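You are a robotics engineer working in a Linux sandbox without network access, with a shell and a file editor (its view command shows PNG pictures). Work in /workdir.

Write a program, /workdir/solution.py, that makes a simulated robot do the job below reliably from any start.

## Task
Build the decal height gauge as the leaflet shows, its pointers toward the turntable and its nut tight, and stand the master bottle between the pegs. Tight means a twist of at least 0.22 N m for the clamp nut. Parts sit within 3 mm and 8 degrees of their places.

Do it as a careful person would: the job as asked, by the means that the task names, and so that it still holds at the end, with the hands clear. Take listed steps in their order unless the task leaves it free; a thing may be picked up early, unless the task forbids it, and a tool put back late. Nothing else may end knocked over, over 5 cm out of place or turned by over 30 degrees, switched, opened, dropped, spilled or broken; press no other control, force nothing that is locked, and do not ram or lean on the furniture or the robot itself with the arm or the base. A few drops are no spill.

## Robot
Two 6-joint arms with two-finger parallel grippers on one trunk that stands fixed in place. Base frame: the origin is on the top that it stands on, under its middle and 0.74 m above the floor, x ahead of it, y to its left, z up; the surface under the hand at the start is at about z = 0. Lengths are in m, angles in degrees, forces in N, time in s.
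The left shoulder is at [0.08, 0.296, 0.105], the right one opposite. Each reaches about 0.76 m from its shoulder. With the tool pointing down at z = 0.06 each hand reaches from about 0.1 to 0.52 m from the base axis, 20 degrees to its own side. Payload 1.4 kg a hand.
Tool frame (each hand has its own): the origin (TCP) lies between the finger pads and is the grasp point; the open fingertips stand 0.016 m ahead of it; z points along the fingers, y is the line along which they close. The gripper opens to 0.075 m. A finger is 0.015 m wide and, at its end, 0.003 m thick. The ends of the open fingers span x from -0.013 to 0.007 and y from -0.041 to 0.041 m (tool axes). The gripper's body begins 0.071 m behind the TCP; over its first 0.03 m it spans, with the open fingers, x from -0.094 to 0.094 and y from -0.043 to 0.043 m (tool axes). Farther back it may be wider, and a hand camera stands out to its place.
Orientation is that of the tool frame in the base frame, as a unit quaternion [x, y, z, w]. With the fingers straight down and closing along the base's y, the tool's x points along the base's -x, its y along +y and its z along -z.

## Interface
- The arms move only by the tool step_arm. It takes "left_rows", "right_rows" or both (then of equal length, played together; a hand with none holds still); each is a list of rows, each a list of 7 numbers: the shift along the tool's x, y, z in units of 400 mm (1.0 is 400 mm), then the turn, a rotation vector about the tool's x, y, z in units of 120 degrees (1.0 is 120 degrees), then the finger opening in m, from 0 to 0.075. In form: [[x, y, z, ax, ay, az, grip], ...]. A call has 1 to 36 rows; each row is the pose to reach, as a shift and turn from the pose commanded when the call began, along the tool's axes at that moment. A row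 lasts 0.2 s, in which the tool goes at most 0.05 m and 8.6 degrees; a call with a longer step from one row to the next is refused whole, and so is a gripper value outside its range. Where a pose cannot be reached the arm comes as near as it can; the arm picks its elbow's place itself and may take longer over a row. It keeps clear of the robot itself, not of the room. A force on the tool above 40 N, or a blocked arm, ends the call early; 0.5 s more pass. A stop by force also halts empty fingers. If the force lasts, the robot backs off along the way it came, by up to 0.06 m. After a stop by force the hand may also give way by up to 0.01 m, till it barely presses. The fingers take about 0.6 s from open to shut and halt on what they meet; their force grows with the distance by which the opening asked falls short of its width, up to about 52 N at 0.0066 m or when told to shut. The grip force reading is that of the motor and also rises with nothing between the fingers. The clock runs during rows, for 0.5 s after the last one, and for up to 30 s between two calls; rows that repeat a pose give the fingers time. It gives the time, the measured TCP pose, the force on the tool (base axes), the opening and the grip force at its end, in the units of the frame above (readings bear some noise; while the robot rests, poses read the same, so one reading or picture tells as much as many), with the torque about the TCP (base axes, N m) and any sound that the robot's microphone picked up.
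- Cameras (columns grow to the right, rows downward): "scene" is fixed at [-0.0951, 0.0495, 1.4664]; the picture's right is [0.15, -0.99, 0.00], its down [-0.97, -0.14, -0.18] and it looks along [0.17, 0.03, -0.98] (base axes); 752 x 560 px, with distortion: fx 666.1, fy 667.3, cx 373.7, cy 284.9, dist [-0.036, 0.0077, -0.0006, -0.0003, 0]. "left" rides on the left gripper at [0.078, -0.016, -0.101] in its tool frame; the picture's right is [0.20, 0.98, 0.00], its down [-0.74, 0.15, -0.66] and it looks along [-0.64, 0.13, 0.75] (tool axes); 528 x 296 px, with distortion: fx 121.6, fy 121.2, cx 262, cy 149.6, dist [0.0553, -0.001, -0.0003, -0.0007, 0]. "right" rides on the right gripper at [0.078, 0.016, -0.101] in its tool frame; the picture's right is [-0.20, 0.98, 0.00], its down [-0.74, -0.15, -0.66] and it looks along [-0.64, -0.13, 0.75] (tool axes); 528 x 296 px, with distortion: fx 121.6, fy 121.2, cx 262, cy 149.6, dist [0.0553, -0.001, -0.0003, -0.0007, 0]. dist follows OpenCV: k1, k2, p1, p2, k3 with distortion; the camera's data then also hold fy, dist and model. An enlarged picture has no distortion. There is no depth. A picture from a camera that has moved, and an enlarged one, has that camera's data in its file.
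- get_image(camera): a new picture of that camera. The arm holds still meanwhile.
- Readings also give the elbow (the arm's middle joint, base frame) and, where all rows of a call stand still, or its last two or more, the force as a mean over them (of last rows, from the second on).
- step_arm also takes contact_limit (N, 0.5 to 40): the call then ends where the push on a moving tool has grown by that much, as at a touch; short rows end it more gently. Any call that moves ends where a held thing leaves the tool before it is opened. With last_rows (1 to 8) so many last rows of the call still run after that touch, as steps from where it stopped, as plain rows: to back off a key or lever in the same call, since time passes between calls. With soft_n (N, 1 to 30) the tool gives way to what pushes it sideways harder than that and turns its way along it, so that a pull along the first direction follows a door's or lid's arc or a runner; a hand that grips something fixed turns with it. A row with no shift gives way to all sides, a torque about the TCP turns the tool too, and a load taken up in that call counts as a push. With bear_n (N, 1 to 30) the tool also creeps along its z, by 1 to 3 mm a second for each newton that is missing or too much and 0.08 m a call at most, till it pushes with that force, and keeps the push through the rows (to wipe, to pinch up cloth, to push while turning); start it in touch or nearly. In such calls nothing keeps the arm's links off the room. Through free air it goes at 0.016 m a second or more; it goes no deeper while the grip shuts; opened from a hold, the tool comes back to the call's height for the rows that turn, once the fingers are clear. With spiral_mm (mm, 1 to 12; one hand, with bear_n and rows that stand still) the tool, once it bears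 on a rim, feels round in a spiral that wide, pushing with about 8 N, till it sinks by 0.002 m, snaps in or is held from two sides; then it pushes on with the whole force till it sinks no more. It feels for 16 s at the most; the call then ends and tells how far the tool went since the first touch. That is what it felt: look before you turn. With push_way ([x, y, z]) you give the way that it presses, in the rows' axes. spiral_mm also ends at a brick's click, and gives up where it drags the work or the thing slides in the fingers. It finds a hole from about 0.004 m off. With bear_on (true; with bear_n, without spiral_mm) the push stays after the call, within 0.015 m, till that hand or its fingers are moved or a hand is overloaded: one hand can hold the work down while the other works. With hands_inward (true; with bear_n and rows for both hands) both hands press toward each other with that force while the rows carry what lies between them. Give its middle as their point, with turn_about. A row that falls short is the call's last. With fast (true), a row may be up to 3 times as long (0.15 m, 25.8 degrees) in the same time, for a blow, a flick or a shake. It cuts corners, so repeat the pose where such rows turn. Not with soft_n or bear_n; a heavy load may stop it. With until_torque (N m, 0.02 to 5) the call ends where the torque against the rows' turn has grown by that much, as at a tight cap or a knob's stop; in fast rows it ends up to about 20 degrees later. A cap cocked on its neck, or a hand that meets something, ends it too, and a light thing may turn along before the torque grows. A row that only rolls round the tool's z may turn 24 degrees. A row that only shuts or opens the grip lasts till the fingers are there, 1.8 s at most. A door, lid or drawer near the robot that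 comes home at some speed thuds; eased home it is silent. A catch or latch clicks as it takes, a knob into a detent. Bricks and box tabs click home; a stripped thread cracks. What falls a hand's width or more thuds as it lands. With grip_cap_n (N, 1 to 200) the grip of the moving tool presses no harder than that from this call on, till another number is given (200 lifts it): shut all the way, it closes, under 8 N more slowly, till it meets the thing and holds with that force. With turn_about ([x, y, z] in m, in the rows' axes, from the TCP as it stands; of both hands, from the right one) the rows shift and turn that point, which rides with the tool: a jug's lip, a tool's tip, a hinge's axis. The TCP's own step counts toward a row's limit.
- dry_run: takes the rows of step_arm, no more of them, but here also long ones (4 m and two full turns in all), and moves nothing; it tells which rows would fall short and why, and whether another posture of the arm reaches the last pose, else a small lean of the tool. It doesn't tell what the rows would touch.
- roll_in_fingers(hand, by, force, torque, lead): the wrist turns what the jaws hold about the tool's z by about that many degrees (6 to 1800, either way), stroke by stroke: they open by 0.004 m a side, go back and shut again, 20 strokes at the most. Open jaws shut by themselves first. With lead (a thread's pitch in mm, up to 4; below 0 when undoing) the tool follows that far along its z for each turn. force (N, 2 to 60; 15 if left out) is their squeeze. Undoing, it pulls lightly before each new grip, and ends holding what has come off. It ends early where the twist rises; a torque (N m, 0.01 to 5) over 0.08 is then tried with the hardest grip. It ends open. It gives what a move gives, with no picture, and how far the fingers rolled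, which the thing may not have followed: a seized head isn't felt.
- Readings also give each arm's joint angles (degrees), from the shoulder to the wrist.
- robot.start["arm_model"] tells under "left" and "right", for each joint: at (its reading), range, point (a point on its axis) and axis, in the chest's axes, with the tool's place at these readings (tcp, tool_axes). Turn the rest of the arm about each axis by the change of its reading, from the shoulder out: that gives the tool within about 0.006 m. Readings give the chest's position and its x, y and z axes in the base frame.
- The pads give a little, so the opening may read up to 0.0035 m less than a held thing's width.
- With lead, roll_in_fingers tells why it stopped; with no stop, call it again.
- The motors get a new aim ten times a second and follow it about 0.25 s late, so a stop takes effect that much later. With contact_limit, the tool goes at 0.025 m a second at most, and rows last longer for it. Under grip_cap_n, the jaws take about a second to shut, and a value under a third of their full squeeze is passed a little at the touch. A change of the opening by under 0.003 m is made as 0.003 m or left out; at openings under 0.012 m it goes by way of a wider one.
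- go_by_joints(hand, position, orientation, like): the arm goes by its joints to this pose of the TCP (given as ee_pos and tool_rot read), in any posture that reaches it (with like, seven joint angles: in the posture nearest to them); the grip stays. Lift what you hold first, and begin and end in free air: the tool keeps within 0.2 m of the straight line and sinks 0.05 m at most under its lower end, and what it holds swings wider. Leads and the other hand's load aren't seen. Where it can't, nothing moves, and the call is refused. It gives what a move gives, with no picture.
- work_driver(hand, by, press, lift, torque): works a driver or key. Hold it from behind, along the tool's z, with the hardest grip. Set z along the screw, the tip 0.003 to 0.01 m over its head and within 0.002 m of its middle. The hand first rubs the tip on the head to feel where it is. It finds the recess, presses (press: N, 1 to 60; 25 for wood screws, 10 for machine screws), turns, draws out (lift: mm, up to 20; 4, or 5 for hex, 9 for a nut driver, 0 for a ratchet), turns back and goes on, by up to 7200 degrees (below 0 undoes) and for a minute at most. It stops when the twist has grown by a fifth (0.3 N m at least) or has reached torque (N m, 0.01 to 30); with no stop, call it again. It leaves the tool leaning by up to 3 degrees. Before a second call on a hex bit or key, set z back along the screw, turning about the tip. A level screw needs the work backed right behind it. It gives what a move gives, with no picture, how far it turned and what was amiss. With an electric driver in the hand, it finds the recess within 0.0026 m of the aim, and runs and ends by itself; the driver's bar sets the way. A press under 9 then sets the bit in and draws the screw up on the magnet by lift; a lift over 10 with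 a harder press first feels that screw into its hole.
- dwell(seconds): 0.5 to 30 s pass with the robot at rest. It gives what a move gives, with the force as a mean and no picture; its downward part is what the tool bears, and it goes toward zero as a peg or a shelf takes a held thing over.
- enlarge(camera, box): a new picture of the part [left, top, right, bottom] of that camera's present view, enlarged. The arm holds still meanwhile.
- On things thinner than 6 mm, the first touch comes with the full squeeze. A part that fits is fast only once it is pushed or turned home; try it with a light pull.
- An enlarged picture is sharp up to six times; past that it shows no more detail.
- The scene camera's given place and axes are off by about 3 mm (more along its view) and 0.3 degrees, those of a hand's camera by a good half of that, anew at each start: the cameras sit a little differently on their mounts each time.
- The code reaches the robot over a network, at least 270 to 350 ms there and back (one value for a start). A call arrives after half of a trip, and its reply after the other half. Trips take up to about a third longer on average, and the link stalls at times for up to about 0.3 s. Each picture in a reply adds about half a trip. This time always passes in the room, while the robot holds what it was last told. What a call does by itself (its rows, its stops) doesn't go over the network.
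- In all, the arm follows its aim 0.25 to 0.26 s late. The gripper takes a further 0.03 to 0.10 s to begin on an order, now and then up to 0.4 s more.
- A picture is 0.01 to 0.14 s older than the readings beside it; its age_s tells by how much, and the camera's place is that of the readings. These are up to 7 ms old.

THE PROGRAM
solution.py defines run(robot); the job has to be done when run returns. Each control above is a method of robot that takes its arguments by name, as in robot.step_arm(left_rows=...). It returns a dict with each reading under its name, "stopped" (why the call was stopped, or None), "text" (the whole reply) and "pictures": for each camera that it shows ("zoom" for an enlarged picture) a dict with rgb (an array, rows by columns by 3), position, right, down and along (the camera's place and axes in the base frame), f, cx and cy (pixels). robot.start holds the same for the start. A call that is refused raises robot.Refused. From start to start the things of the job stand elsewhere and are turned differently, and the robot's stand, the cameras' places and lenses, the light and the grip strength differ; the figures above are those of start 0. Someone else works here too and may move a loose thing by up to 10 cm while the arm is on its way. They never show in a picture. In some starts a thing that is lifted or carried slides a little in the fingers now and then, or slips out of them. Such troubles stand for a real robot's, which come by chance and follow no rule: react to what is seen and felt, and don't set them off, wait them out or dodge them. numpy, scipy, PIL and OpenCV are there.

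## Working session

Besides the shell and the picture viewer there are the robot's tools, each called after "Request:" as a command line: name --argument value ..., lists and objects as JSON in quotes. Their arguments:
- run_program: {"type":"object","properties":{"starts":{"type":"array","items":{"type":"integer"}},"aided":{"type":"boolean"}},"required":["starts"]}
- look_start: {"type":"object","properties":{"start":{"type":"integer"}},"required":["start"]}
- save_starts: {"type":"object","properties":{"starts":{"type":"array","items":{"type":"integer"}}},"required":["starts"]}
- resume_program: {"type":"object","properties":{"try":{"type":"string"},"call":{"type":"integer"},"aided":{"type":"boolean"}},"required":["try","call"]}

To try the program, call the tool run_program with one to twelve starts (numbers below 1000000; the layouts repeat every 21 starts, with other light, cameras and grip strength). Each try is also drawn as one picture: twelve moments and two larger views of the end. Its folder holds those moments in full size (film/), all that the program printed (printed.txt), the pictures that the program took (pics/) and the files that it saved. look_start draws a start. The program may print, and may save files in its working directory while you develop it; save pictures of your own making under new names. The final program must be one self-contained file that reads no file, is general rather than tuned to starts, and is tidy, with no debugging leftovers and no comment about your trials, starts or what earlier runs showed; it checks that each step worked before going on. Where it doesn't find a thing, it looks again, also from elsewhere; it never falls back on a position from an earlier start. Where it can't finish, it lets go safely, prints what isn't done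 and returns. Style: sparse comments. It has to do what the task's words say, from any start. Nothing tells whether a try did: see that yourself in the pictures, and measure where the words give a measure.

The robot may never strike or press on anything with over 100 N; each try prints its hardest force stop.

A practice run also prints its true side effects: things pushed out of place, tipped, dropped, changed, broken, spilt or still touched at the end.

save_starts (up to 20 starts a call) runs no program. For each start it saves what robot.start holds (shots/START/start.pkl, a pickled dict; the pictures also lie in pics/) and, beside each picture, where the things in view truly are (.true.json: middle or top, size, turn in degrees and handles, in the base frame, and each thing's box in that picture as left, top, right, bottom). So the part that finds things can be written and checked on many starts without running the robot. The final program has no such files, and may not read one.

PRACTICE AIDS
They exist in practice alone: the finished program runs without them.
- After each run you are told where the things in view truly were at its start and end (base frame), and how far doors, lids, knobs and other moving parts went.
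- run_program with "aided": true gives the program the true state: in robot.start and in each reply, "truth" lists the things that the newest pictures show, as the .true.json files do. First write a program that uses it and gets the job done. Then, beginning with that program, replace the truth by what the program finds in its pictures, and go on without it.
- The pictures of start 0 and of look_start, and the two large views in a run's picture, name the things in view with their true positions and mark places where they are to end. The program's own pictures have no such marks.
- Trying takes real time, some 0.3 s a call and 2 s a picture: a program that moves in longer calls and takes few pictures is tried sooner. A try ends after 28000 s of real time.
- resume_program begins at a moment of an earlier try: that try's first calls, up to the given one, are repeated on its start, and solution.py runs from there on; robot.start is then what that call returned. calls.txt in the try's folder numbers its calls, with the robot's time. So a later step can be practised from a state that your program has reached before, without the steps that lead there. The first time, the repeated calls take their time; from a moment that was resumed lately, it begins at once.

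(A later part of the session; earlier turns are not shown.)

```bash
cd /workdir; cat src/e_sight.py
```

```text
from d_model import *
# ---
STACK = [f'{colour} {part}' for colour in SPACERS for part in ('spacer', 'pointer')]
PEGS = [f'peg {k + 1}' for k in range(4)]
ORDER = ['bush', 'bearing', 'cross', *PEGS, 'column', *STACK, 'washer', 'nut', 'bottle']
FIXTURES = ['plate', 'leaflet', 'rack', 'holder']
SEEN = 0.42
BENCH = np.array([(-0.6, -0.44), (0.61, 0.37)])  # Its top, seen from the plate that is screwed to it.


Sighting = namedtuple('Sighting', 'score pose fit')


class Sight:
    """Finds things in pictures and keeps track of them."""

    def __init__(self, robot, make_arm):
        self.robot, self.belief, self.dice = robot, Belief(), np.random.default_rng(0)
        self.arms = [make_arm(self.belief, hand, robot) for hand in SIDE]
        self.scene = Camera(self.belief, 'scene', None, robot.start['pictures']['scene'], np.eye(4),
                            spread((3, 3, 6), 0.3))
        self.things = {name: Thing(self.belief, name, name.rstrip(' 1234')) for name in FIXTURES + ORDER}
        self.plate = self.things['plate']

    def known(self):
        return [thing for thing in self.things.values() if thing.known]

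    def screens(self, view, but=None, posed=None):
        shapes = [(thing.kind.shape, thing.pose) for thing in self.known() if thing is not but and not thing.misses]
        balls = [POST]
        for arm in self.arms:
            own = arm.camera is view.camera
            shapes += [pair for pair in arm.finger_poses() if pair[0] is not but or not own] + [(PALM, arm.pose)] * own
            balls.append(np.c_[arm.balls(arm.frames), arm.radii][(arm.ball_links < 5) | (not own)])
        balls, eye = np.concatenate(balls), inv(view.camera.pose)
        return Screens([(shape, eye @ T) for shape, T in shapes], apply(eye, balls[:, :3]), balls[:, 3])

    def photo(self, camera, box):
        picture = self.robot.enlarge(camera=camera.name, box=[float(edge) for edge in box])['pictures']['zoom']
        return View(camera, picture['rgb'], picture['f'], (picture['cx'], picture['cy']))

    def panorama(self, camera):
        tile = camera.size / 2.6
        corners = [(camera.size - tile) * [i, j] / 2 for j in range(3) for i in range(3)]
        return stitch([self.photo(camera, [*corner, *corner + tile]) for corner in corners])

    def expect(self, view, shape, T, S):
        """How the corrections move a shape in the view, and the covariance of what a fit of it will find."""
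        eye, S_eye = view.camera.locate()
        A, T = screw(inv(T)) @ (S - S_eye), inv(eye) @ T
        ray = apply(T, shape.middle)
        pixel = norm(ray) / view.f
        flaw = (0.25 * pixel + 0.18 * MM) / shape.radius
        noise = np.diag(np.square(spread(0.08 + 0.15 * pixel / MM, 0.05 + 1.3 * flaw / DEG)))
        noise[:3, :3] += np.outer(*[ray @ T[:3, :3] * (flaw + 0.0005)] * 2)
        about = screw(pose(p=shape.middle))
        return A, A @ self.belief.P @ A.T + about @ noise @ about.T

    @staticmethod
    def measure(view, shape, T, C, screens):
        T = inv(view.camera.pose) @ T
        sway = 3 * math.sqrt(np.trace(C[:3, :3])) + 3 * shape.radius * math.sqrt(np.trace(C[3:, 3:]))
        return fit(view.part(apply(T, shape.middle), 1.3 * shape.radius + sway), shape, T, C, screens)

    def track(self, view, thing, nudged=False):
        """Corrects the belief by what the view shows of a thing. True if seen, False if it should be and is not."""
        shape, (T, S) = thing.kind.shape, thing.locate()
        X = apply(inv(view.camera.pose) @ T, shape.skin)
        if not view.shows(X).any() or shape.radius * view.f / norm(X.mean(0)) < 9:
            return None
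        screens, (A, C) = self.screens(view, thing), self.expect(view, shape, T, S)
        found = self.measure(view, shape, T, C, screens)
        if nudged and found:
            wide = C + (A[:, thing.part] * np.square(thing.play)) @ A[:, thing.part].T
            other = self.measure(view, shape, T, wide, screens)
            if other and other.score > max(found.score - 0.01, SEEN) and evidence(other, wide) > evidence(other, C) + 2:
                thing.loosen(thing.play)
                found, C = other, wide
        view.cache[thing.name] = found
        if found is None or (found.share < 0.25 and found.count < 50):
            return None
        if found.score < SEEN:
            return False if found.share > 0.7 and found.score < 0.3 else None
        if thing.name == 'leaflet':
            C = C + np.diag(np.square(spread(3, 1)))
        self.belief.update(A, C, found)
        thing.misses = 0
        return True

    def track_fingers(self, view, arm):
        for shape, T in arm.finger_poses():
            A, C = self.expect(view, shape, T, arm.fingers.locate()[1])
            C += np.diag(np.square(spread((0.3, 0.5, 0.3), 0.4)))
            found = self.measure(view, shape, T, C, self.screens(view, shape))
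            view.cache[shape] = found
            if found and found.score > 0.3:
                self.belief.update(A, C, found)

    def track_all(self, view, focus=()):
        """Tracks all that the view shows; tells for each thing in focus whether it was seen."""
        for thing in sorted(self.known(), key=lambda thing: (thing is not self.plate, -thing.kind.shape.radius)):
            if thing not in focus and not thing.misses and self.track(view, thing) is False and not thing.placed:
                thing.misses = int(thing.name in ORDER and thing.parent is None)
        return [self.track(view, thing, True) for thing in focus]

    def on_bench(self, points, border=0.0):
        if not self.plate.known:
            return np.ones(points.shape[:-1], bool)
        xy = apply(inv(self.plate.pose), points)[..., :2]
        return ((xy > BENCH[0] + border) & (xy < BENCH[1] - border)).all(-1)

    def learn_bench(self, view):
        """Takes the commonest colour of the top ahead of the robot as the camera's colour of the bench."""
        points = ground((0.28, 0), (0.26, 0.5), 0.015, 0).reshape(-1, 3)
        X = apply(inv(view.camera.pose), points[self.on_bench(points, 0.03)])
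        X = X[view.shows(X)]
        X = X[~self.screens(view).hide(X)] if len(X) else X
        if len(X) > 150:
            logs = view.logs_at(X[None])[0]
            tints = logs[:, ::2] - logs[:, 1:2]
            alike = norm(tints[::8, None] - tints) < 0.03
            greenish = (tints[::8] < 0.02).all(1) & (logs[::8, 1] > np.percentile(logs[:, 1], 90) - 0.7)
            view.camera.bench = np.median(logs[alike[(alike.sum(1) * greenish).argmax()]], 0)

    def floor_under(self, thing, point):
        """The height at which a thing rests that stands or lies there."""
        for name, height in (('rack', 3 * MM if thing.name in PEGS else 14 * MM), ('plate', 12 * MM)):
            under = self.things[name]
            if under.known and clearance(point * [1, 1, 0] + [0, 0, MM], under.pose, under.kind.solids) < 0:
                return height
        return 0.0

    def crowded(self, thing, T):
        """Whether the thing would stand within another one."""
        points = apply(T, thing.kind.shape.skin)
        return any((clearance(points, other.pose, other.kind.solids) < -2.5 * MM).mean() > 0.12 for other in self.known()
                   if other is not thing and not other.misses and (other.name, thing.kind) != ('rack', KINDS['peg']))

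    def seeds(self, view, thing, height, screens, near, reach):
        """Places at that height where a patch of the thing's colour shows."""
        size = thing.kind.spot_size
        points = ground(near, (reach + size,) * 2, size / 5, height)
        X = apply(inv(view.camera.pose), points)
        image = likeness(view.logs_at(X) - view.camera.bench, thing.kind.colour) * view.shows(X)
        image = cv2.GaussianBlur(image, (0, 0), 2.8)
        beside = [np.roll(image, (round(11 * math.cos(a)), round(11 * math.sin(a))), (0, 1)) for a in np.arange(8) * math.pi / 4]
        patches = image - np.sort(beside, 0)[-3]
        peaks = (patches > 0.1) & (patches >= cv2.dilate(patches, np.ones((9, 9))))
        points, X, patches = points[peaks], X[peaks], patches[peaks]
        free = self.on_bench(points, -0.01 - 0.2 * height) & (size * view.f > 7 * norm(X))
        free[free] = ~screens.hide(X[free])
        for other in self.known():
            if other is not thing and other.name in ORDER and not other.misses:
                free &= clearance(points, other.pose, other.kind.solids) > 0
        return points[free][np.argsort(-patches[free])]

    def guesses(self, view, thing, rest, screens, near, reach):
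        kind, eye = thing.kind, view.camera.pose
        middle = apply(rest, kind.spot if rest[2, 2] > 0.9 else kind.shape.middle)
        folds = kind.folds if abs(rest[2, 2]) > 0.9 else 1
        corners = apply(rest, kind.shape.a) - middle
        span = norm(corners[:, :2]).max()
        for point in self.seeds(view, thing, middle[2], screens, near, reach)[:8 if folds == 1 else 24]:
            X, slack = apply(inv(eye), point), max(0.6 * kind.spot_size, min(0.6 * span, 0.05))
            part = view.part(X, 1.1 * norm(corners).max() + slack, 400)
            scale = part.f / norm(X)
            count = math.ceil(min(span * scale * 1.2, 90) / folds) if folds else 1
            tries = []
            for yaw in np.arange(count) / count * 2 * math.pi / max(folds, 1):
                stand = spin(yaw) @ shift(*-middle) @ rest
                score, moved_by = slide_fit(part, kind, inv(eye) @ shift(*point) @ stand, int(slack * scale + 4))
                tries.append((score, yaw, tuple(moved_by), stand))
            for score, yaw, moved_by, stand in sorted(tries, reverse=True)[:2]:
                ray = eye[:3, :3] @ part.rays(part.pixels(X) + moved_by)
                height = middle[2] + self.floor_under(thing, point)
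                yield score, shift(*eye[:3, 3] + ray * (height - eye[2, 3]) / ray[2]) @ stand

    def judge(self, view, thing, T, screens, stuck=False):
        """How well a thing at about that pose explains the view, that pose, and its fit."""
        shape, (eye, S) = thing.kind.shape, view.camera.locate()
        middle, skew = apply(T, shape.middle), math.sqrt(np.trace(S[3:] @ self.belief.P @ S[3:].T) / 3)
        C = np.diag(np.square(spread((1, 1, 2), 5) if stuck else spread((3, 3, 0.1), (skew / DEG, skew / DEG, 5))))
        C[:3, :3] += np.outer(*[skew * (middle - eye[:3, 3])] * 2)
        about = screw(inv(T) @ shift(*middle))
        part = view.part(apply(inv(eye), middle), 1.3 * shape.radius + 0.012, 500)
        found = fit(part, shape, inv(eye) @ T, about @ C @ about.T, screens)
        if found is None or found.share < 0.4 or any(norm(middle - place) < 0.015 for place in thing.refuted):
            return Sighting(0.0, T, found)
        fitted = T @ twist(found.motion)
        skin = facing(shape, inv(eye) @ fitted)
        skin = skin[view.shows(skin) & ~screens.hide(skin)]
        if len(skin) < 8 or (self.crowded(thing, fitted) and not stuck) or not self.on_bench(middle, -0.01):
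            return Sighting(0.0, T, found)
        colour = likeness(view.logs_at(skin[None]) - view.camera.bench, thing.kind.colour).mean()
        return Sighting(found.score * min(1.0, 0.4 + colour) * min(1.0, 0.45 + 0.65 * found.share) * (colour > 0.25), T, found)

    def search(self, view, thing, rests, near=(0.2, 0), reach=0.85):
        screens = self.screens(view, thing)
        guesses = [guess for rest in rests for guess in self.guesses(view, thing, rest, screens, near, reach)]
        judged = [self.judge(view, thing, T, screens) for score, T in sorted(guesses, key=lambda pair: -pair[0])[:6]]
        return max(judged, key=lambda sighting: sighting.score, default=Sighting(0.0, None, None))

    def settle(self, thing, T, mm):
        """Takes a thing as resting loose at that pose, to within so many millimetres."""
        tilt = 0.15 if abs(T[2, 2]) > 0.99 else 1.0
        yaw = mm / 2 if thing.kind.folds or abs(T[2, 2]) < 0.9 else 0
        thing.attach(None, T, spread((mm, mm, 0.3 + tilt / 2), (tilt, tilt, yaw)), apply(T, thing.kind.shape.middle))
        thing.known, thing.placed, thing.misses, thing.play = True, False, 0, spread((4, 4, 1), (0, 0, 6 * bool(yaw)))

    def find(self, view, thing, lying, near=(0.2, 0), reach=0.85):
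        """Searches a view for a thing and takes it in."""
        best = self.search(view, thing, thing.kind.rests[:1], near, reach)
        if lying and best.score < 0.6 and thing.kind.rests[1:]:
            other = self.search(view, thing, thing.kind.rests[1:], near, reach)
            best = other if other.score > max(best.score + 0.08, lying) else best
        if thing is self.plate and best.score:
            other = self.judge(view, thing, best.pose @ spin(math.pi), self.screens(view, thing))
            worse, best = sorted([best, other], key=lambda sighting: sighting.score)
            if best.score < worse.score + 0.06:
                return False
        if best.score < 0.48:
            return False
        self.settle(thing, best.pose, 30)
        self.belief.update(*self.expect(view, thing.kind.shape, *thing.locate()), best.fit)
        return True


def ground(near, reach, cell, height):
    return np.stack(np.meshgrid(*[c + np.arange(-r, r, cell) for c, r in zip(near, reach)], [height]), -1)[:, :, 0]
```

```bash
cd /workdir; cat src/f_arm.py src/g_room.py
```

```text
from e_sight import *
# ---
OPEN = 0.075
PAD = np.array([-0.002, 0, 0.008])  # Where the pads hold a part, in the tool's frame.
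FIST = np.array([(-40, 0, -60, 75), (0, 0, -20, 55), (87, 0, -112, 32)]) * MM  # Loose balls about a hand.
MOUNTS = np.array([(77, side * 300 + y, 44, 31) for side in (1, -1) for y in range(-87, 88, 29)]) * MM


def between(A, B, shares):
    turn = rotvec(B[:3, :3] @ A[:3, :3].T)
    return np.array([pose(rot(turn * s) @ A[:3, :3], A[:3, 3] + (B[:3, 3] - A[:3, 3]) * s) for s in shares])


def effort(path):
    """For each step of a joint path, the share of a row that it takes."""
    T = links(path)[:, 5]
    turn = np.arccos(np.clip(((T[1:, :3, :3] * T[:-1, :3, :3]).sum((1, 2)) - 1) / 2, -1, 1))
    return np.max([norm(np.diff(T[:, :3, 3], axis=0)) / 0.04, turn / (7 * DEG),
                   np.abs(np.diff(path, axis=0)).max(1) / (8 * DEG)], 0)


def paced(path, pace=1.0):
    """Rows along a joint path that start and stop gently."""
    done = np.concatenate([[0], np.cumsum(effort(path) + 1e-9)]) / pace
    count = math.ceil(done[-1] + 1.8)
    speed = np.minimum(np.minimum(np.arange(1, count + 1), np.arange(count, 0, -1)) / 2.8, 1)
    return np.stack([np.interp(np.cumsum(speed) / speed.sum() * done[-1], done, joint) for joint in path.T], 1)


class Arm(ArmModel):
    """Moves an arm. Its joints stick, so fine moves shake their aims by about as much as they lag."""
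    SHAKE = np.array([1, 1, -1, 1, -1, 1])
    STIFFNESS = np.array([80, 80, 65, 10, 10, 10])

    def __init__(self, belief, hand, robot):
        super().__init__(belief, hand, robot.start)
        self.robot, self.other, self.reply = robot, None, robot.start
        self.aim, self.droop, self.sure = self.q.copy(), np.array([0, 0.2, 0.2, 0, 0, 0]) * DEG, False
        self.grip, self.load, self.span = OPEN, None, 0.0
        self.parked, self.exit, self.shunned = False, None, []

    @property
    def angles(self):
        return self.q + self.offsets(self.q, self.lean)

    @property
    def slack(self):
        """How far the joints lag behind their aims; they stick the harder the more they carry."""
        return ([0.3, 0.35, 0.3, 0.7, 0.7, 0.75] + np.abs(self.loads(self.q)) * [0, 0.12, 0.13, 0.15, 0.15, 0]) * DEG

    def give(self, q):
        """How far the joints yield to each newton that the fingers carry."""
        frames = links(q)
        return -jacobian(frames, apply(frames[5], PAD))[2] / self.STIFFNESS

    @property
    def resting(self):
        """The readings at which the present aim would leave the arm if nothing held it back."""
        return self.aim + self.droop + self.payload * self.give(self.q)

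    @property
    def goal(self):
        return self.resting + self.offsets(self.resting, 0)

    @property
    def aimed_pose(self):
        return self.root.pose @ links(self.goal)[5]

    @property
    def holds(self):
        """Whether the jaws stand at the width that they should have met."""
        return -min(4.5 * MM, self.span / 2) < self.gap - self.span < 2.5 * MM

    def hull(self, frames):
        """Balls that the other arm keeps clear of: centres and radii."""
        return np.vstack([np.c_[self.balls(frames), self.radii][self.radii > 0.015],
                          np.c_[apply(frames[5], FIST[:2, :3]), FIST[:2, 3]]])

    def solve(self, T):
        return solve_joints(inv(self.root.pose) @ T)

    def leeway(self, angles):
        """How far the nearest joint is from its end; below zero where out of reach."""
        q = angles - self.belief.x[self.zeros]
        return np.nan_to_num(np.minimum(q - self.low, self.high - q).min(-1), nan=-1)

    def aims_for(self, path):
        return path - self.droop - [self.offsets(q, 0) + self.payload * self.give(q) for q in path - self.belief.x[self.zeros]]

    def hear(self, reply):
        for arm in self, self.other:
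            arm.take_reading(reply)
            arm.reply, arm.lean = reply, np.clip((arm.resting - arm.q) / arm.slack, -1, 1)

    def play(self, aims, grip=None, **options):
        """Runs through joint aims, a row each; False if the robot cut that short."""
        aims, self.parked = np.clip(aims, self.low, self.high), False
        self.grip = self.grip if grip is None else float(np.clip(grip, 0, OPEN))
        steps = np.ceil(effort(np.vstack([self.aim, aims])) / 1.2 + 1e-6).astype(int)
        aims = np.vstack([np.linspace(b, a, n, endpoint=False)[::-1] for a, b, n in zip([self.aim, *aims], aims, steps)])
        for part in np.array_split(aims, math.ceil(len(aims) / 36)):
            rows = [[*(T[:3, 3] / 0.4).tolist(), *(rotvec(T[:3, :3]) / (120 * DEG)).tolist(), self.grip]
                    for T in inv(links(self.aim)[5]) @ links(part)[:, 5]]
            self.aim = part[-1]
            self.hear(self.robot.step_arm(**{self.hand + '_rows': rows}, **options))
            if self.reply['stopped'] or 'out of reach' in self.reply['text']:
                for arm in self, self.other:
                    arm.aim, arm.sure = arm.q.copy(), False
                return False
        return True

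    def take_aim(self):
        """In free air: tells the robot the aim outright, as rows only add to the aim that it has."""
        q, s = np.clip(self.aim, self.low + DEG, self.high - DEG), self.side
        T = self.origin @ links(q)[5]
        like = np.array([-s * q[0], q[1], 0, q[2] + 90 * DEG, q[3], s * q[4] + 90 * DEG, -s * q[5]]) / DEG
        try:
            reply = self.robot.go_by_joints(hand=self.hand, position=T[:3, 3].tolist(), like=like.tolist(),
                                            orientation=Rotation.from_matrix(T[:3, :3]).as_quat().tolist())
        except self.robot.Refused:
            return
        self.aim, self.sure = q, True
        self.hear(reply)

    def follow(self, legs, grip=None):
        rows = np.vstack([paced(leg) for leg in legs])
        return self.play(self.aims_for(rows), grip)

    def line(self, T, count):
        """Joint angles along the straight way of the tool from its aim to a pose."""
        path = self.solve(between(self.aimed_pose, T, np.arange(count + 1) / count))
        if self.leeway(path[1:]).min() < -1.5 * DEG:
            raise Trouble(f'the {self.hand} hand cannot reach that far')
        return path

    def slide(self, path, start=1.2, calm=8):
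        """Follows a path a row a step with shaking aims, then lets the shaking die away."""
        aims = self.aims_for(path)
        size = np.concatenate([np.full(len(aims), start), np.linspace(1.5, 0.55, calm)])
        signs = np.where(np.arange(len(size))[::-1] // 2 % 2, -1, 1)
        aims = np.vstack([aims, np.repeat(aims[-1:], calm + 1, 0)])
        return self.play(aims + np.append(size * signs, 0)[:, None] * self.slack * self.SHAKE)

    def glide(self, T, speed=0.035, free=True):
        """Takes the tool straight to a pose; in free air it learns how far the joints rest off their aims."""
        here = self.aimed_pose
        rows = max(norm(T[:3, 3] - here[:3, 3]) / (0.2 * speed), norm(rotvec(T[:3, :3] @ here[:3, :3].T)) / (4 * DEG))
        done = self.slide(self.line(T, math.ceil(rows + 0.01))[1:], calm=14 if free else 10)
        if done and free:
            if self.load:
                give, doubt = self.give(self.q), 0.05 + 0.3 * self.load.kind.weight
                self.payload += give @ (self.q - self.resting) / (give @ give + (0.2 * DEG / doubt) ** 2)
            self.droop += 0.3 * np.clip(self.q - self.resting, -DEG, DEG)
        return done

    def sweep(self, path, grip=None, **options):
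        """Sets the grip, then follows a path a row a step, each joint's aim as far ahead as the joint lags."""
        aims = self.aims_for(path)
        lead = 0.8 * self.slack * np.clip(np.diff(aims, axis=0) / norm(np.diff(aims, axis=0))[:, None] / 0.06, -1, 1)
        return self.play(np.vstack([self.aim, aims[1:] + lead]), grip, **options)

    def dart(self, T, pace=0.6):
        return self.play(self.aims_for(paced(self.line(T, 12), pace)))

    def set_grip(self, width, **options):
        return self.play([self.aim] * 2, width, **options)
from f_arm import *
# ---
class Room:
    """All that one arm must keep clear of."""
    MARGIN = 0.018

    def __init__(self, sight, arm, ceiling=0.0, alone=False, without=()):
        self.arm, self.ceiling, self.dice = arm, ceiling, sight.dice
        self.things = [(thing, thing.pose, thing.middle) for thing in sight.known() if thing not in (arm.load, *without)]
        self.walls = inv(sight.plate.pose)
        self.balls = np.vstack([POST, arm.other.hull(arm.other.frames)[:2 if alone else None]])
        self.margins = np.where(arm.ball_links == 5, 3 * MM, 9 * MM)

    def to_things(self, points, radii, lowered=0.0):
        least = np.minimum(points[..., 2] - radii - self.ceiling + lowered, 0.06)
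        seen = apply(self.walls, points)
        least = np.minimum(least, np.minimum(BENCH[1, 0] - seen[..., 0], seen[..., 1] - BENCH[0, 1]) - radii - 0.006)
        radii = np.broadcast_to(radii, least.shape)
        flat, low, high = points.reshape(-1, 3), points.min((0, 1)) - 0.1, points.max((0, 1)) + 0.1
        for thing, T, middle in self.things:
            size = thing.kind.shape.radius
            if (middle > low - size).all() and (middle < high + size).all():
                near = (np.square(flat - middle).sum(1).reshape(least.shape) < np.square(radii + size + 0.03))
                gaps = clearance(points[near], T, thing.kind.solids) - radii[near] - thing.vague
                least[near] = np.minimum(least[near], gaps)
        return least.min(1)

    @staticmethod
    def to_balls(points, radii, centres, sizes):
        square = np.square(points).sum(-1)[..., None] + np.square(centres).sum(-1)[..., None, :]
        square -= 2 * points @ np.swapaxes(centres, -1, -2)
        return (np.sqrt(np.maximum(square, 0)) - sizes - radii[:, None]).min((1, 2))

    def gaps(self, angles, gap, load=None, coarse=False):
        """For each posture the least room about the arm, its fingers at that gap and the points that they hold."""
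        arm, link = self.arm, self.arm.ball_links
        frames = arm.root.pose @ links(angles)
        balls, radii = arm.balls(frames), arm.radii + self.margins
        finger = FINGER_POINTS[::3 if coarse else 1] + np.broadcast_to(gap, len(angles))[:, None, None] * EY / 2
        held = [] if load is None else [np.broadcast_to(load, (len(angles), *load.shape))]
        tips = apply(frames[:, 5], np.hstack([finger, finger * [1, -1, 1], *held]))
        high = balls[:, link > 1], radii[link > 1]
        hand = np.hstack([balls[:, link > 3], tips[:, ::5]]), np.append(radii[link > 3], 0 * tips[0, ::5, 0] + 0.008)
        upper = balls[:, link == 1], radii[link == 1], self.ceiling
        return np.min([self.to_things(*high), self.to_things(*upper), self.to_things(tips, 0.0),
                       self.to_balls(*high, self.balls[:, :3], self.balls[:, 3]),
                       self.to_balls(*hand, self.balls[:, :3], self.balls[:, 3]),
                       self.to_balls(*hand, balls[:, link < 2], arm.radii[link < 2]),
                       self.to_balls(hand[0][:, 4:], hand[1][4:], balls[:, link == 2], arm.radii[link == 2]) + 0.02,
                       norm(frames[:, 4, :2, 3] - frames[:, 0, :2, 3]) - 0.07], 0)

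    def to_body(self, angles):
        """The room between the hand and the robot's body, which the robot itself keeps wide."""
        arm, body = self.arm, np.vstack([POST, MOUNTS])
        frames = arm.origin @ links(angles)
        fist, own = apply(frames[:, 5], FIST[:, :3]), arm.ball_links < 2
        return np.minimum(self.to_balls(fist, FIST[:, 3], body[:, :3], body[:, 3]),
                          self.to_balls(fist, FIST[:, 3], arm.balls(frames)[:, own], arm.radii[own]))

    def unease(self, angles):
        """The cost of postures: near their joints' ends, stretched, near the robot's body, or like ones that failed."""
        return (0.15 * np.maximum(0, 10 - self.arm.leeway(angles) / DEG) + np.maximum(0, 0.8 - self.to_body(angles) / 0.01)
                + 0.5 * np.abs(angles[:, 4]) + 0.25 * np.abs(angles[:, 5]) + np.square(np.minimum(angles[:, 2] + 0.2, 0)) * 3
                + sum(2.5 * np.exp(-norm(angles - failed) / 0.4) for failed in self.arm.shunned))

    def path(self, start, end, gap):
        """Corners of a free way between two postures, or None."""
        arm, dice = self.arm, self.dice
        load = arm.load and apply(inv(arm.pose) @ arm.load.pose, arm.load.kind.shape.skin[::1 if arm.load.kind.height > 0.1 else 4])
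        ends = np.array([start, end])
        tight, weights = self.gaps(ends, gap, load, True) - 0.002, np.array([0.35, 0.4, 0.35, 0.22, 0.17, 0.08])
        closest = min(self.to_body(ends).min() - 0.002, 0.008)

        def far(a, b):
            return norm((a - b) * weights)

        def free_part(a, b):
            """The postures on the straight way from a to b, up to the first that is too tight."""
            way = np.linspace(a, b, int(far(a, b) / 0.012) + 2)
            for first in range(1, len(way), 12):
                part = way[first:first + 12]
                need = np.minimum((tight + 0.12 * far(part[:, None], ends)).min(1), self.MARGIN)
                blocked = (self.gaps(part, gap, load, True) < need) | (self.to_body(part) < closest)
                if blocked.any():
                    return way[:first + blocked.argmax()]
            return way

        def free(a, b):
            return np.allclose(free_part(a, b)[-1], b)

        def grow(tree, aim):
            branch = tree[far(np.array([way[-1] for way in tree]), aim).argmin()]
            way = free_part(branch[-1], aim)
            if len(way) > 2 or np.allclose(way[-1], aim):
                tree += [branch + [posture] for posture in way[:0:-8][::-1]]
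                return tree[-1]
            return None

        def raised(angles, by):
            T = shift(z=by) @ links(angles)[5]
            for lean in np.arange(0, 70, 5) * DEG:
                higher = solve_joints(pose(rot(-lean * turns(2, angles[0])[:, 1]) @ T[:3, :3], T[:3, 3]))
                if arm.leeway(higher) > 2 * DEG:
                    return higher
            return angles

        def shortened(way):
            short = [way[0]]
            while len(way) > 1:
                way = way[next((k for k in range(len(way) - 1, 1, -1) if free(way[0], way[k])), 1):]
                short.append(way[0])
            return short

        if free(start, end):
            return [start, end]
        heights = links(ends)[:, 5, 2, 3] + arm.origin[2, 3]
        for level in (0.09, 0.13, 0.18, 0.25, 0.32, 0.4, 0.48):
            way = [start, *(raised(a, max(level - z, 0.02)) for a, z in zip(ends, heights)), end]
            if all(free(a, b) for a, b in zip(way, way[1:])):
                return shortened(way)
        trees = [[start]], [[end]]
        for (tree, angles), by in itertools.product(zip(trees, ends), (0.03, 0.07, 0.12, 0.2, 0.3)):
            grow(tree, raised(angles, by))
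        for k in range(5000):
            own, other = trees[k % 2], trees[1 - k % 2]
            near = own[dice.integers(len(own))][-1] if k % 3 else start + (end - start) * dice.uniform()
            aim = near + dice.normal(0, dice.uniform(0.2, 1.0), 6) * [0.6, 0.3, 0.8, 1, 1, 1]
            aim = np.clip(aim, arm.low + 5 * DEG, arm.high - 5 * DEG)
            branch = grow(own, aim)
            meeting = branch and grow(other, branch[-1])
            if meeting and np.allclose(meeting[-1], branch[-1]):
                return shortened((branch + meeting[-2::-1])[::-1 if k % 2 else 1])
        return None


class Station:
    """Where a part rests, on what, how far it must rise to come free, and whether it is threaded on the column."""

    def __init__(self, local, parent=None, depth=0.0, threaded=False):
        self.local, self.parent, self.depth, self.threaded = local, parent, depth, threaded

    def at(self, height):
        return (self.parent.pose if self.parent else np.eye(4)) @ shift(z=height) @ self.local

    def height_of(self, T):
        return float((self.at(1) - self.at(0))[:3, 3] @ (T - self.at(0))[:3, 3])
```

```bash
cd /workdir; cat src/h_plan.py src/i_job.py
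```

```text
from g_room import *
# ---
# Choosing how to take a part. A stance gives the tool in the part's frame, how far short of its station it must let
# go, how far it rises from there, and the slant at which it comes to a part that the closing jaws will turn.

Stance = namedtuple('Stance', 'cost tool short rise slant opening angles', defaults=[None] * 5)
Move = namedtuple('Move', 'cost arm grip pick place station')
Pull = namedtuple('Pull', 'cost arm tool way angles')
NO_MOVE = Move(math.inf, *[None] * 5)
TILTS = np.array([-57, -43, -32, -24, -12, 0, 10, 20, 28, 35, 42, 45, 47, 51, 54, 57, 61, 66, 78, 90, 102, 114, 122]) * DEG
SPARE = 0.005  # Between an open finger and its part.
FINGER_END = (FINGER_RINGS[:, :2].reshape(-1, 3) + [0.6, 0, 1]) * MM - PAD
FINGERTIP = np.array([0, 0, 0.0158])


def cheapest(moves):
    return min(moves, key=lambda move: move.cost, default=NO_MOVE)


def stands(T):
    return T[2, 2] > 0.9


def copies(kind, T, tool):
    """The turns about its axis that leave a part alike; of a lying round one, those that keep the jaws level."""
    if kind.folds or abs(T[2, 2]) > 0.9:
        return spin(np.arange(kind.folds or 24) * 2 * math.pi / (kind.folds or 24))
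    return spin(math.atan2(T[2, 1], T[2, 0]) - math.atan2(tool[1, 1], tool[0, 1]) + np.array([1, -1]) * math.pi / 2)


def grasps(kind, T):
    """Poses of the tool in the frame of a part that rests as at T, but for the part's symmetry; by grip and tilt."""
    found, up = {}, T[2, :3]
    for hold in kind.grips:
        for tilt in TILTS:
            height = max(hold.z, kind.floor + 2 * MM - (FINGER_END @ aimed(0, tilt)[2, :3]).min())
            tool = spin(hold.heading) @ shift(hold.ahead, 0, height) @ aimed(0, tilt) @ shift(*-PAD)
            if not stands(T):
                tools = [tool for tool in copies(kind, T, tool) @ tool if abs((T @ tool)[2, 1]) < 0.1]
                if not tools:
                    continue
                tool = min(tools, key=lambda tool: (T @ tool)[2, 2])
                sunk = T[2, 3] + (kind.shape.a @ up).min() + 2 * MM - apply(T @ tool, FINGER_END + PAD)[:, 2].min()
                tool = shift(*up * max(sunk, 0)) @ tool
            if height < kind.height + 4.5 * MM:
                found[hold, tilt] = tool
    return found


def slants(kind, rest, T, width):
    """Turns of the tool: about its fingers for a slim round part that stands, else about the upright."""
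    if kind.folds or not stands(rest):
        return [T[2, :3] * angle * DEG for angle in (-28, -14, 14, 28)]
    return [EZ * angle * DEG for angle in (-33, -20, 20, 33) if width * abs(angle) < 0.55 and T[2, 0] < -0.7]


def stances(room, kind, stations, tools, slanted=False):
    """For each station, and each grasp that works there, the best way to hold the tool."""
    arm, rows, best = room.arm, [], [{} for _ in stations]
    for n, station in enumerate(stations):
        rest = station.at(0)
        top, middle = apply(rest, kind.shape.a)[:, 2].max(), apply(rest, kind.shape.middle)
        for (hold, tilt), base in tools.items():
            for tool in copies(kind, rest, base) @ base:
                T, short = rest @ tool, 0.0
                if abs(T[2, 1]) > 0.1 or T[2, 2] > 0.1:
                    continue
                if station.threaded and T[2, 2] < -0.45:
                    palm = apply(tool, (0, 0, -0.059))
                    headroom = palm[2] + (palm[:2] @ tool[:2, 2] + 0.004 * abs(T[2, 0])) / T[2, 2] - 0.008
                    short = max(0.0, station.depth - headroom)
                rise = max(station.depth + 0.02, top + 0.012 - T[2, 3] - ((FINGER_END + PAD) @ T[2, :3]).min())
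                lever = norm((T[:3, :3] @ PAD + T[:3, 3] - middle)[:2])
                cost = short / 0.03 + 1.2 * (T[2, 0] + 0.15) ** 2 + 1.5 * hold.awkward + 400 * lever ** 2
                for turn in [0 * EZ] + (slants(kind, rest, T, hold.width) if slanted else []):
                    slant = shift(*PAD) @ pose(rot(turn)) @ shift(*-PAD) if turn.any() else np.eye(4)
                    opening = hold.width + 2 * SPARE + 0.022 * norm(turn)
                    rows.append((n, (hold, tilt), T @ slant, Stance(cost + 7 * norm(turn), tool, short, rise, slant, opening)))
    if not rows:
        return best
    heights = np.array([np.linspace(row[3].short, row[3].rise, 3) for row in rows])
    angles = arm.solve(shift(z=heights) @ np.array([row[2] for row in rows])[:, None])
    ok = np.flatnonzero((arm.leeway(angles).min(1) > 2.5 * DEG) & (np.abs(angles[:, :, 4]) < 70 * DEG).all(1))
    for part in np.array_split(ok, len(ok) // 100 + 1) if len(ok) else ():
        postures = angles[part].reshape(-1, 6)
        gaps = room.gaps(postures, np.repeat([rows[i][3].opening for i in part], 3)).reshape(-1, 3).min(1)
        costs = room.unease(postures).reshape(-1, 3).max(1) + 0.7 * np.maximum(0, 2 - gaps / MM)
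        for i, cost in zip(part[gaps > 0.6 * MM], costs[gaps > 0.6 * MM]):
            n, key, T, stance = rows[i]
            stance = stance._replace(cost=stance.cost + cost, angles=angles[i, 0])
            best[n][key] = cheapest([stance, best[n].get(key, stance)])
    return best


def best_move(arm, picks, places, station):
    return cheapest(Move(picks[key].cost + places[key].cost, arm, key[0], picks[key], places[key], station) for key in places)


def free_stations(sight, room, thing, rest, aside=False):
    """Free places on the bench for a part, in several turns: where both arms reach, or out of their ways."""
    kind, dice = thing.kind, np.random.default_rng(2)
    points = ground((0.25, 0), (0.4, 0.8), 0.03, 0.03).reshape(-1, 3)
    points = points[sight.on_bench(points, 0.06)]
    roots = np.array([arm.origin[:3, 3] for arm in sight.arms])
    reach = norm((points[:, None] - roots)[..., :2])
    rank = reach.max(1) + dice.uniform(0, 0.15, len(points))
    if aside:
        goals = [other.middle for other in sight.known() if other is sight.plate or other.name in ORDER and other is not thing]
        ways = np.vstack([np.linspace(root, goal, 15) for root in roots for goal in goals if norm(goal - root) < 0.76])
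        rank = -np.minimum(norm((points[:, None] - ways)[..., :2]).min(1), 0.2) + dice.uniform(0, 0.03, len(points))
    handy = (reach.min(1) > 0.2) & (reach.min(1) < 0.55) & (norm(points[:, :2]) > 0.14)
    points = points[handy][np.argsort(rank[handy])]
    stations, centred = [], shift(*-apply(rest, kind.shape.middle) * [1, 1, 0]) @ rest
    folds = kind.folds if stands(rest) else 1
    yaws = np.arange(0, 360 / folds, 30) * DEG if folds else [0.0]
    for yaw in yaws:
        T = shift(points[:, 0], points[:, 1]) @ spin(yaw) @ centred
        outline = apply(T, kind.shape.skin[::8]) * [1, 1, 0] + [0, 0, 0.006]
        free = (room.to_things(outline, 0.0, 1.0) > 0.02) & sight.on_bench(outline, 0.03).all(1)
        stations += [Station(U) for U in T[free][:max(5, 24 // len(yaws))]]
    return stations


class Planner:
    """Plans for one part, as if certain others were out of the way."""

    def __init__(self, sight, thing, source, without=()):
        self.sight, self.thing, self.source = sight, thing, source
        self.tools = grasps(thing.kind, source.at(0))
        self.rooms = [Room(sight, arm, alone=True, without=without) for arm in sight.arms]
        self.rooms_after = [Room(sight, arm, alone=True, without=(thing, *without)) for arm in sight.arms]

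    def picks(self, slanted):
        found = [stances(room, self.thing.kind, [self.source], self.tools, slanted)[0] for room in self.rooms]
        return [{key: stance for key, stance in picks.items() if not stance.short} for picks in found]

    def moves(self, picks, stations, tools):
        """For each station the best move that starts with one of each arm's picks."""
        places = [stances(room, self.thing.kind, stations, {key: tools[key] for key in pick})
                  for room, pick in zip(self.rooms_after, picks)]
        return [cheapest(best_move(arm, pick, place[n], station) for arm, pick, place in zip(self.sight.arms, picks, places))
                for n, station in enumerate(stations)]

    def move_toward(self, target, slanted):
        """A move to the target, or to a free place from which the part can get there."""
        kind, picks = self.thing.kind, self.picks(slanted)
        best = self.moves(picks, [target], self.tools)[0]
        for rest in kind.rests[:1 if stands(self.source.at(0)) else 2]:
            if best.cost > 8 and any(picks):
                stations, tools = free_stations(self.sight, self.rooms_after[0], self.thing, rest), grasps(kind, rest)
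                ends = [stances(room, kind, [target], tools)[0] for room in self.rooms_after]
                for first, second in zip(self.moves(picks, stations, self.tools), self.moves(ends, stations, tools)):
                    best = cheapest([best, first._replace(cost=first.cost + second.cost + 2)])
        return best

    def move_aside(self):
        stations = free_stations(self.sight, self.rooms_after[0], self.thing, np.eye(4), True)
        moves = self.moves(self.picks(False), stations, self.tools)
        return cheapest(move._replace(cost=move.cost + 0.1 * n) for n, move in enumerate(moves))

    def pulls(self, room):
        """Ways to draw a flat part nearer by a fingertip in its hole; the hand lies on its side to reach so far."""
        arm, kind, rest = room.arm, self.thing.kind, self.source.at(0)
        out = rest[:2, 3] - arm.origin[:2, 3]
        if not (stands(rest) and kind.height < 1.3 * kind.grips[0].width and norm(out) > 0.5) or self.source.depth:
            return
        bearing, hole = math.atan2(out[1], out[0]), apply(rest, (0, 0, kind.height - 4 * MM))
        outline = apply(rest, kind.shape.skin[::4]) + [0, 0, 0.004]
        for length, swerve in itertools.product((0.1, 0.065, 0.03), (0, -25, 25, -50, 50)):
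            way = -length * turns(2, bearing + swerve * DEG)[:, 0]
            steps = np.vstack([0.025 * EZ, np.linspace(0 * way, way, 5), way + 0.025 * EZ])
            if room.to_things(outline + steps[2:6, None], 0.0, 1.0).min() < 2 * MM:
                continue
            for tilt, heading, roll in itertools.product((35, 42, 48, 53, 57), (0, -15, 15, -30, 30), (-90, 90)):
                T = shift(*hole) @ aimed(bearing + heading * DEG, tilt * DEG) @ spin(roll * DEG) @ shift(*-FINGERTIP)
                angles = arm.solve(shift(*steps.T) @ T)
                if arm.leeway(angles).min() > 2.5 * DEG and room.gaps(angles, 0.0, None, True).min() > 1.5 * MM:
                    cost = room.unease(angles).max() + tilt / 20 + abs(swerve) / 30 + 12 - 40 * length
                    yield Pull(cost, arm, shift(*-rest[:3, 3]) @ T, way, angles[1])

    def plan(self, target):
        """The next step that brings the part nearer to its target."""
        best = self.move_toward(target, False)
        if best.cost > 10 and not self.source.depth:
            best = cheapest([best, self.move_toward(target, True)])
        if best.cost > 14:
            best = cheapest([best, *(pull for room in self.rooms_after for pull in self.pulls(room))])
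        return best
from h_plan import *
# ---
LARGEST_FIRST = ['plate', 'leaflet', 'bottle', 'rack', 'holder', *STACK[1::2], *STACK[::2], 'bush', 'cross', 'nut',
                 'bearing', 'washer', *PEGS, 'column']


class Explorer(Sight):
    """Moves the arms about to see things."""

    def __init__(self, robot):
        super().__init__(robot, Arm)
        self.arms[0].other, self.arms[1].other = self.arms[::-1]

    def missing(self):
        return [self.things[name] for name in LARGEST_FIRST if not self.things[name].known]

    def room(self, arm):
        """An arm's room; whatever has not been found may stand anywhere."""
        return Room(self, arm, max((thing.kind.height for thing in self.missing() if thing.name != 'holder'), default=0))

    def travel(self, arm, angles, grip=None):
        gap = arm.gap if grip is None else max(arm.gap, grip)
        corners = self.room(arm).path(arm.angles, angles, gap) if arm.leeway(angles) > -DEG else None
        if corners is None:
            raise Trouble(f'no free way for the {arm.hand} arm')
        if not arm.follow([np.linspace(a, b, 25) for a, b in zip(corners, corners[1:])], grip):
            raise Trouble(f'the {arm.hand} arm was stopped on its way')
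        if not arm.sure:
            arm.take_aim()

    def raise_hand(self, arm, height):
        """Takes a hand straight up, leaning it only as far as its wrist needs to."""
        T, side, lean, path = links(arm.aim)[5], turns(2, arm.aim[0])[:, 1], 0.0, [arm.aim]
        for z in np.linspace(T[2, 3], max(T[2, 3], height - arm.origin[2, 3]), 11)[1:]:
            while lean < 1.5:
                q = solve_joints(pose(rot(-lean * side) @ T[:3, :3], (*T[:2, 3], z)))
                if q[3] < max(84 * DEG, arm.aim[3] + 1e-3):
                    path.append(q)
                    break
                lean += 0.5 * DEG
        arm.play(paced(np.array(path), 0.7))
        arm.take_aim()

    def bench_cells(self):
        cells = apply(self.plate.pose, ground(BENCH.mean(0), (BENCH[1] - BENCH[0]) / 2 - 0.015, 0.03, 0.015).reshape(-1, 3))
        reach = np.array([norm(cells - arm.origin[:3, 3]) for arm in self.arms]).min(0)
        cells = cells[(reach < 0.75) & (reach > 0.11) & (norm(cells) > 0.06)]
        for thing in self.known():
            if thing.name in ('leaflet', 'bottle'):
                cells = cells[clearance(cells, thing.pose, thing.kind.solids) > 0.005]
        return cells

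    def in_sight(self, view, points):
        X = apply(inv(view.camera.pose), points)
        seen = view.shows(X) & (norm(X) < 1.7 * MM * view.f * (1 if view.camera is self.scene else 0.9))
        screens = self.screens(view)
        screens.radii = screens.radii + 0.012
        seen[seen] = ~screens.hide(X[seen])
        return seen

    def viewpoint(self, room, points, hand_worth):
        """Free postures that leave most of the points open to the scene camera, or show them to the hand's."""
        arm, eye = room.arm, self.scene.pose[:3, 3]
        tries = self.dice.uniform(*np.array([(-110, -28, -45, 15, -35, -100), (110, 30, 30, 82, 35, 100)]) * DEG, (500, 6))
        if not hand_worth:
            tries[:, 4:] = 0
        tries = tries[room.gaps(tries, OPEN, None, True) > 0.028][:120]
        frames = arm.root.pose @ links(tries)
        X, big = points - eye, arm.radii > 0.018
        fixed = Screens([(thing.kind.shape, shift(*-eye) @ thing.pose) for thing in self.known() if thing.kind.height > 0.1],
                        room.balls[:, :3] - eye, room.balls[:, 3])
        clear, worth = ~fixed.hide(X), []
        for F, balls, angles in zip(frames, arm.balls(frames), tries):
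            gain = 1.0 * (clear & ~Screens.crossed(X, balls[big] - eye, arm.radii[big] + 0.02).any(1))
            Y = apply(inv(F[5] @ arm.camera.local), points)
            shown = (np.abs(Y[:, :2]) < Y[:, 2:] * [1.4, 0.85]).all(1) & (norm(Y) < 0.5)
            crowding = max(0.0, 0.3 - F[5, 1, 3] * arm.side) + max(0.0, 0.25 - norm(F[5, :3, 3] - self.plate.middle))
            worth.append(np.maximum(gain, hand_worth * shown).mean() - 0.02 * abs(angles[0]) - crowding * (not hand_worth))
        return tries[np.argsort(worth)[::-1][:4]]

    def go_to_any(self, arm, postures):
        for angles in postures:
            try:
                self.travel(arm, angles)
                return True
            except Trouble:
                continue
        return False

    def inspect(self, camera, lying):
        view = self.panorama(camera)
        self.track_all(view)
        if camera.bench is None:
            self.learn_bench(view)
        for thing in self.missing() if camera.bench is not None else ():
            if self.plate.known or thing is self.plate:
                strict = not self.things['leaflet'].known and thing.kind.colour in ('white', 'steel')
                if not strict:
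                    self.find(view, thing, lying)
        return view

    def get_ready(self):
        """Finds the plate, and with it the bench, while the hands come up to where nothing stands."""
        for stage in range(3):
            for arm in self.arms:
                if stage == 1:
                    self.raise_hand(arm, 0.31)
                if stage == 2:
                    arm.play(paced(np.linspace(arm.aim, [arm.aim[0], -22 * DEG, -10 * DEG, 80 * DEG, 0, 0], 20)))
            self.inspect(self.scene, 0)
            for arm in self.arms:
                if not self.plate.known:
                    self.inspect(arm.camera, 0)
            if stage and self.plate.known:
                return
        raise Trouble('the base plate is nowhere to be seen')

    def survey(self, wanted):
        """Looks from ever new places until the wanted things are found."""
        cells = self.bench_cells()
        unseen = np.ones(len(cells), bool)
        for turn in range(7):
            if all(thing.known for thing in wanted):
                break
            if unseen.mean() < 0.02:
                unseen[:] = True
            for arm in self.arms:
                self.go_to_any(arm, self.viewpoint(self.room(arm), cells[unseen], 0.5 if turn < 2 else 2.0))
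            for camera in (self.scene, *(arm.camera for arm in self.arms)):
                if self.missing():
                    view = self.inspect(camera, 0.62 if turn < 1 else 0.52)
                    unseen &= ~self.in_sight(view, cells) | (turn > 1 and camera is self.scene)

    def park(self, arm, postures=()):
        """Takes an arm out of the scene camera's way and out of that of the other arm in these postures."""
        room = self.room(arm)
        for angles in postures:
            room.balls = np.vstack([room.balls, arm.other.hull(arm.other.root.pose @ links(angles))])
        if arm.parked and room.gaps(arm.angles[None], OPEN, None, True)[0] > 0.02:
            return
        points = [thing.middle + [0, 0, 0.03] for thing in self.known() if thing.name in ORDER and not thing.placed]
        points += list(apply(self.plate.pose, [(x, 0, z) for x in (-0.07, 0.04) for z in (0.04, 0.1, 0.16, 0.22)]))
        arm.parked = self.go_to_any(arm, self.viewpoint(room, np.array(points), 0))

    def glance(self, camera, point, radius):
        """A picture of all within the radius of a point."""
        X = apply(inv(camera.pose), point)
        zoom = camera.size[1] / camera.focal[1] / 2 * max(X[2], 0) ** 2 / norm(X) / radius
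        return self.photo(camera, camera.box(point, np.clip(zoom, 1.25, 6)))

    def look(self, arm, focus, point, radius):
        view = self.glance(arm.camera, point, radius)
        if not arm.load:
            self.track_fingers(view, arm)
        return self.track_all(view, focus)

    def look_for(self, thing, near):
        """Searches about a place for a thing that is not where it was."""
        thing.known, point = False, np.array([*near[:2], 0.02])
        for camera in (self.scene, *(arm.camera for arm in self.arms)):
            X = apply(inv(camera.pose), point)
            if camera is self.scene or norm(X) < min(0.45, 1.6 * X[2]):
                view = self.glance(camera, point, 0.13 + thing.kind.shape.radius)
                self.track_all(view)
                if camera.bench is None:
                    self.learn_bench(view)
                if camera.bench is not None and self.find(view, thing, 0.6, near[:2], 0.14):
                    return

    def catch_up(self):
        """Finds the things again that the last pictures have missed; tells whether there were any."""
        moved_things = [thing for thing in self.known() if thing.misses]
        for thing in moved_things:
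            self.look_for(thing, thing.middle)
        return bool(moved_things)
```

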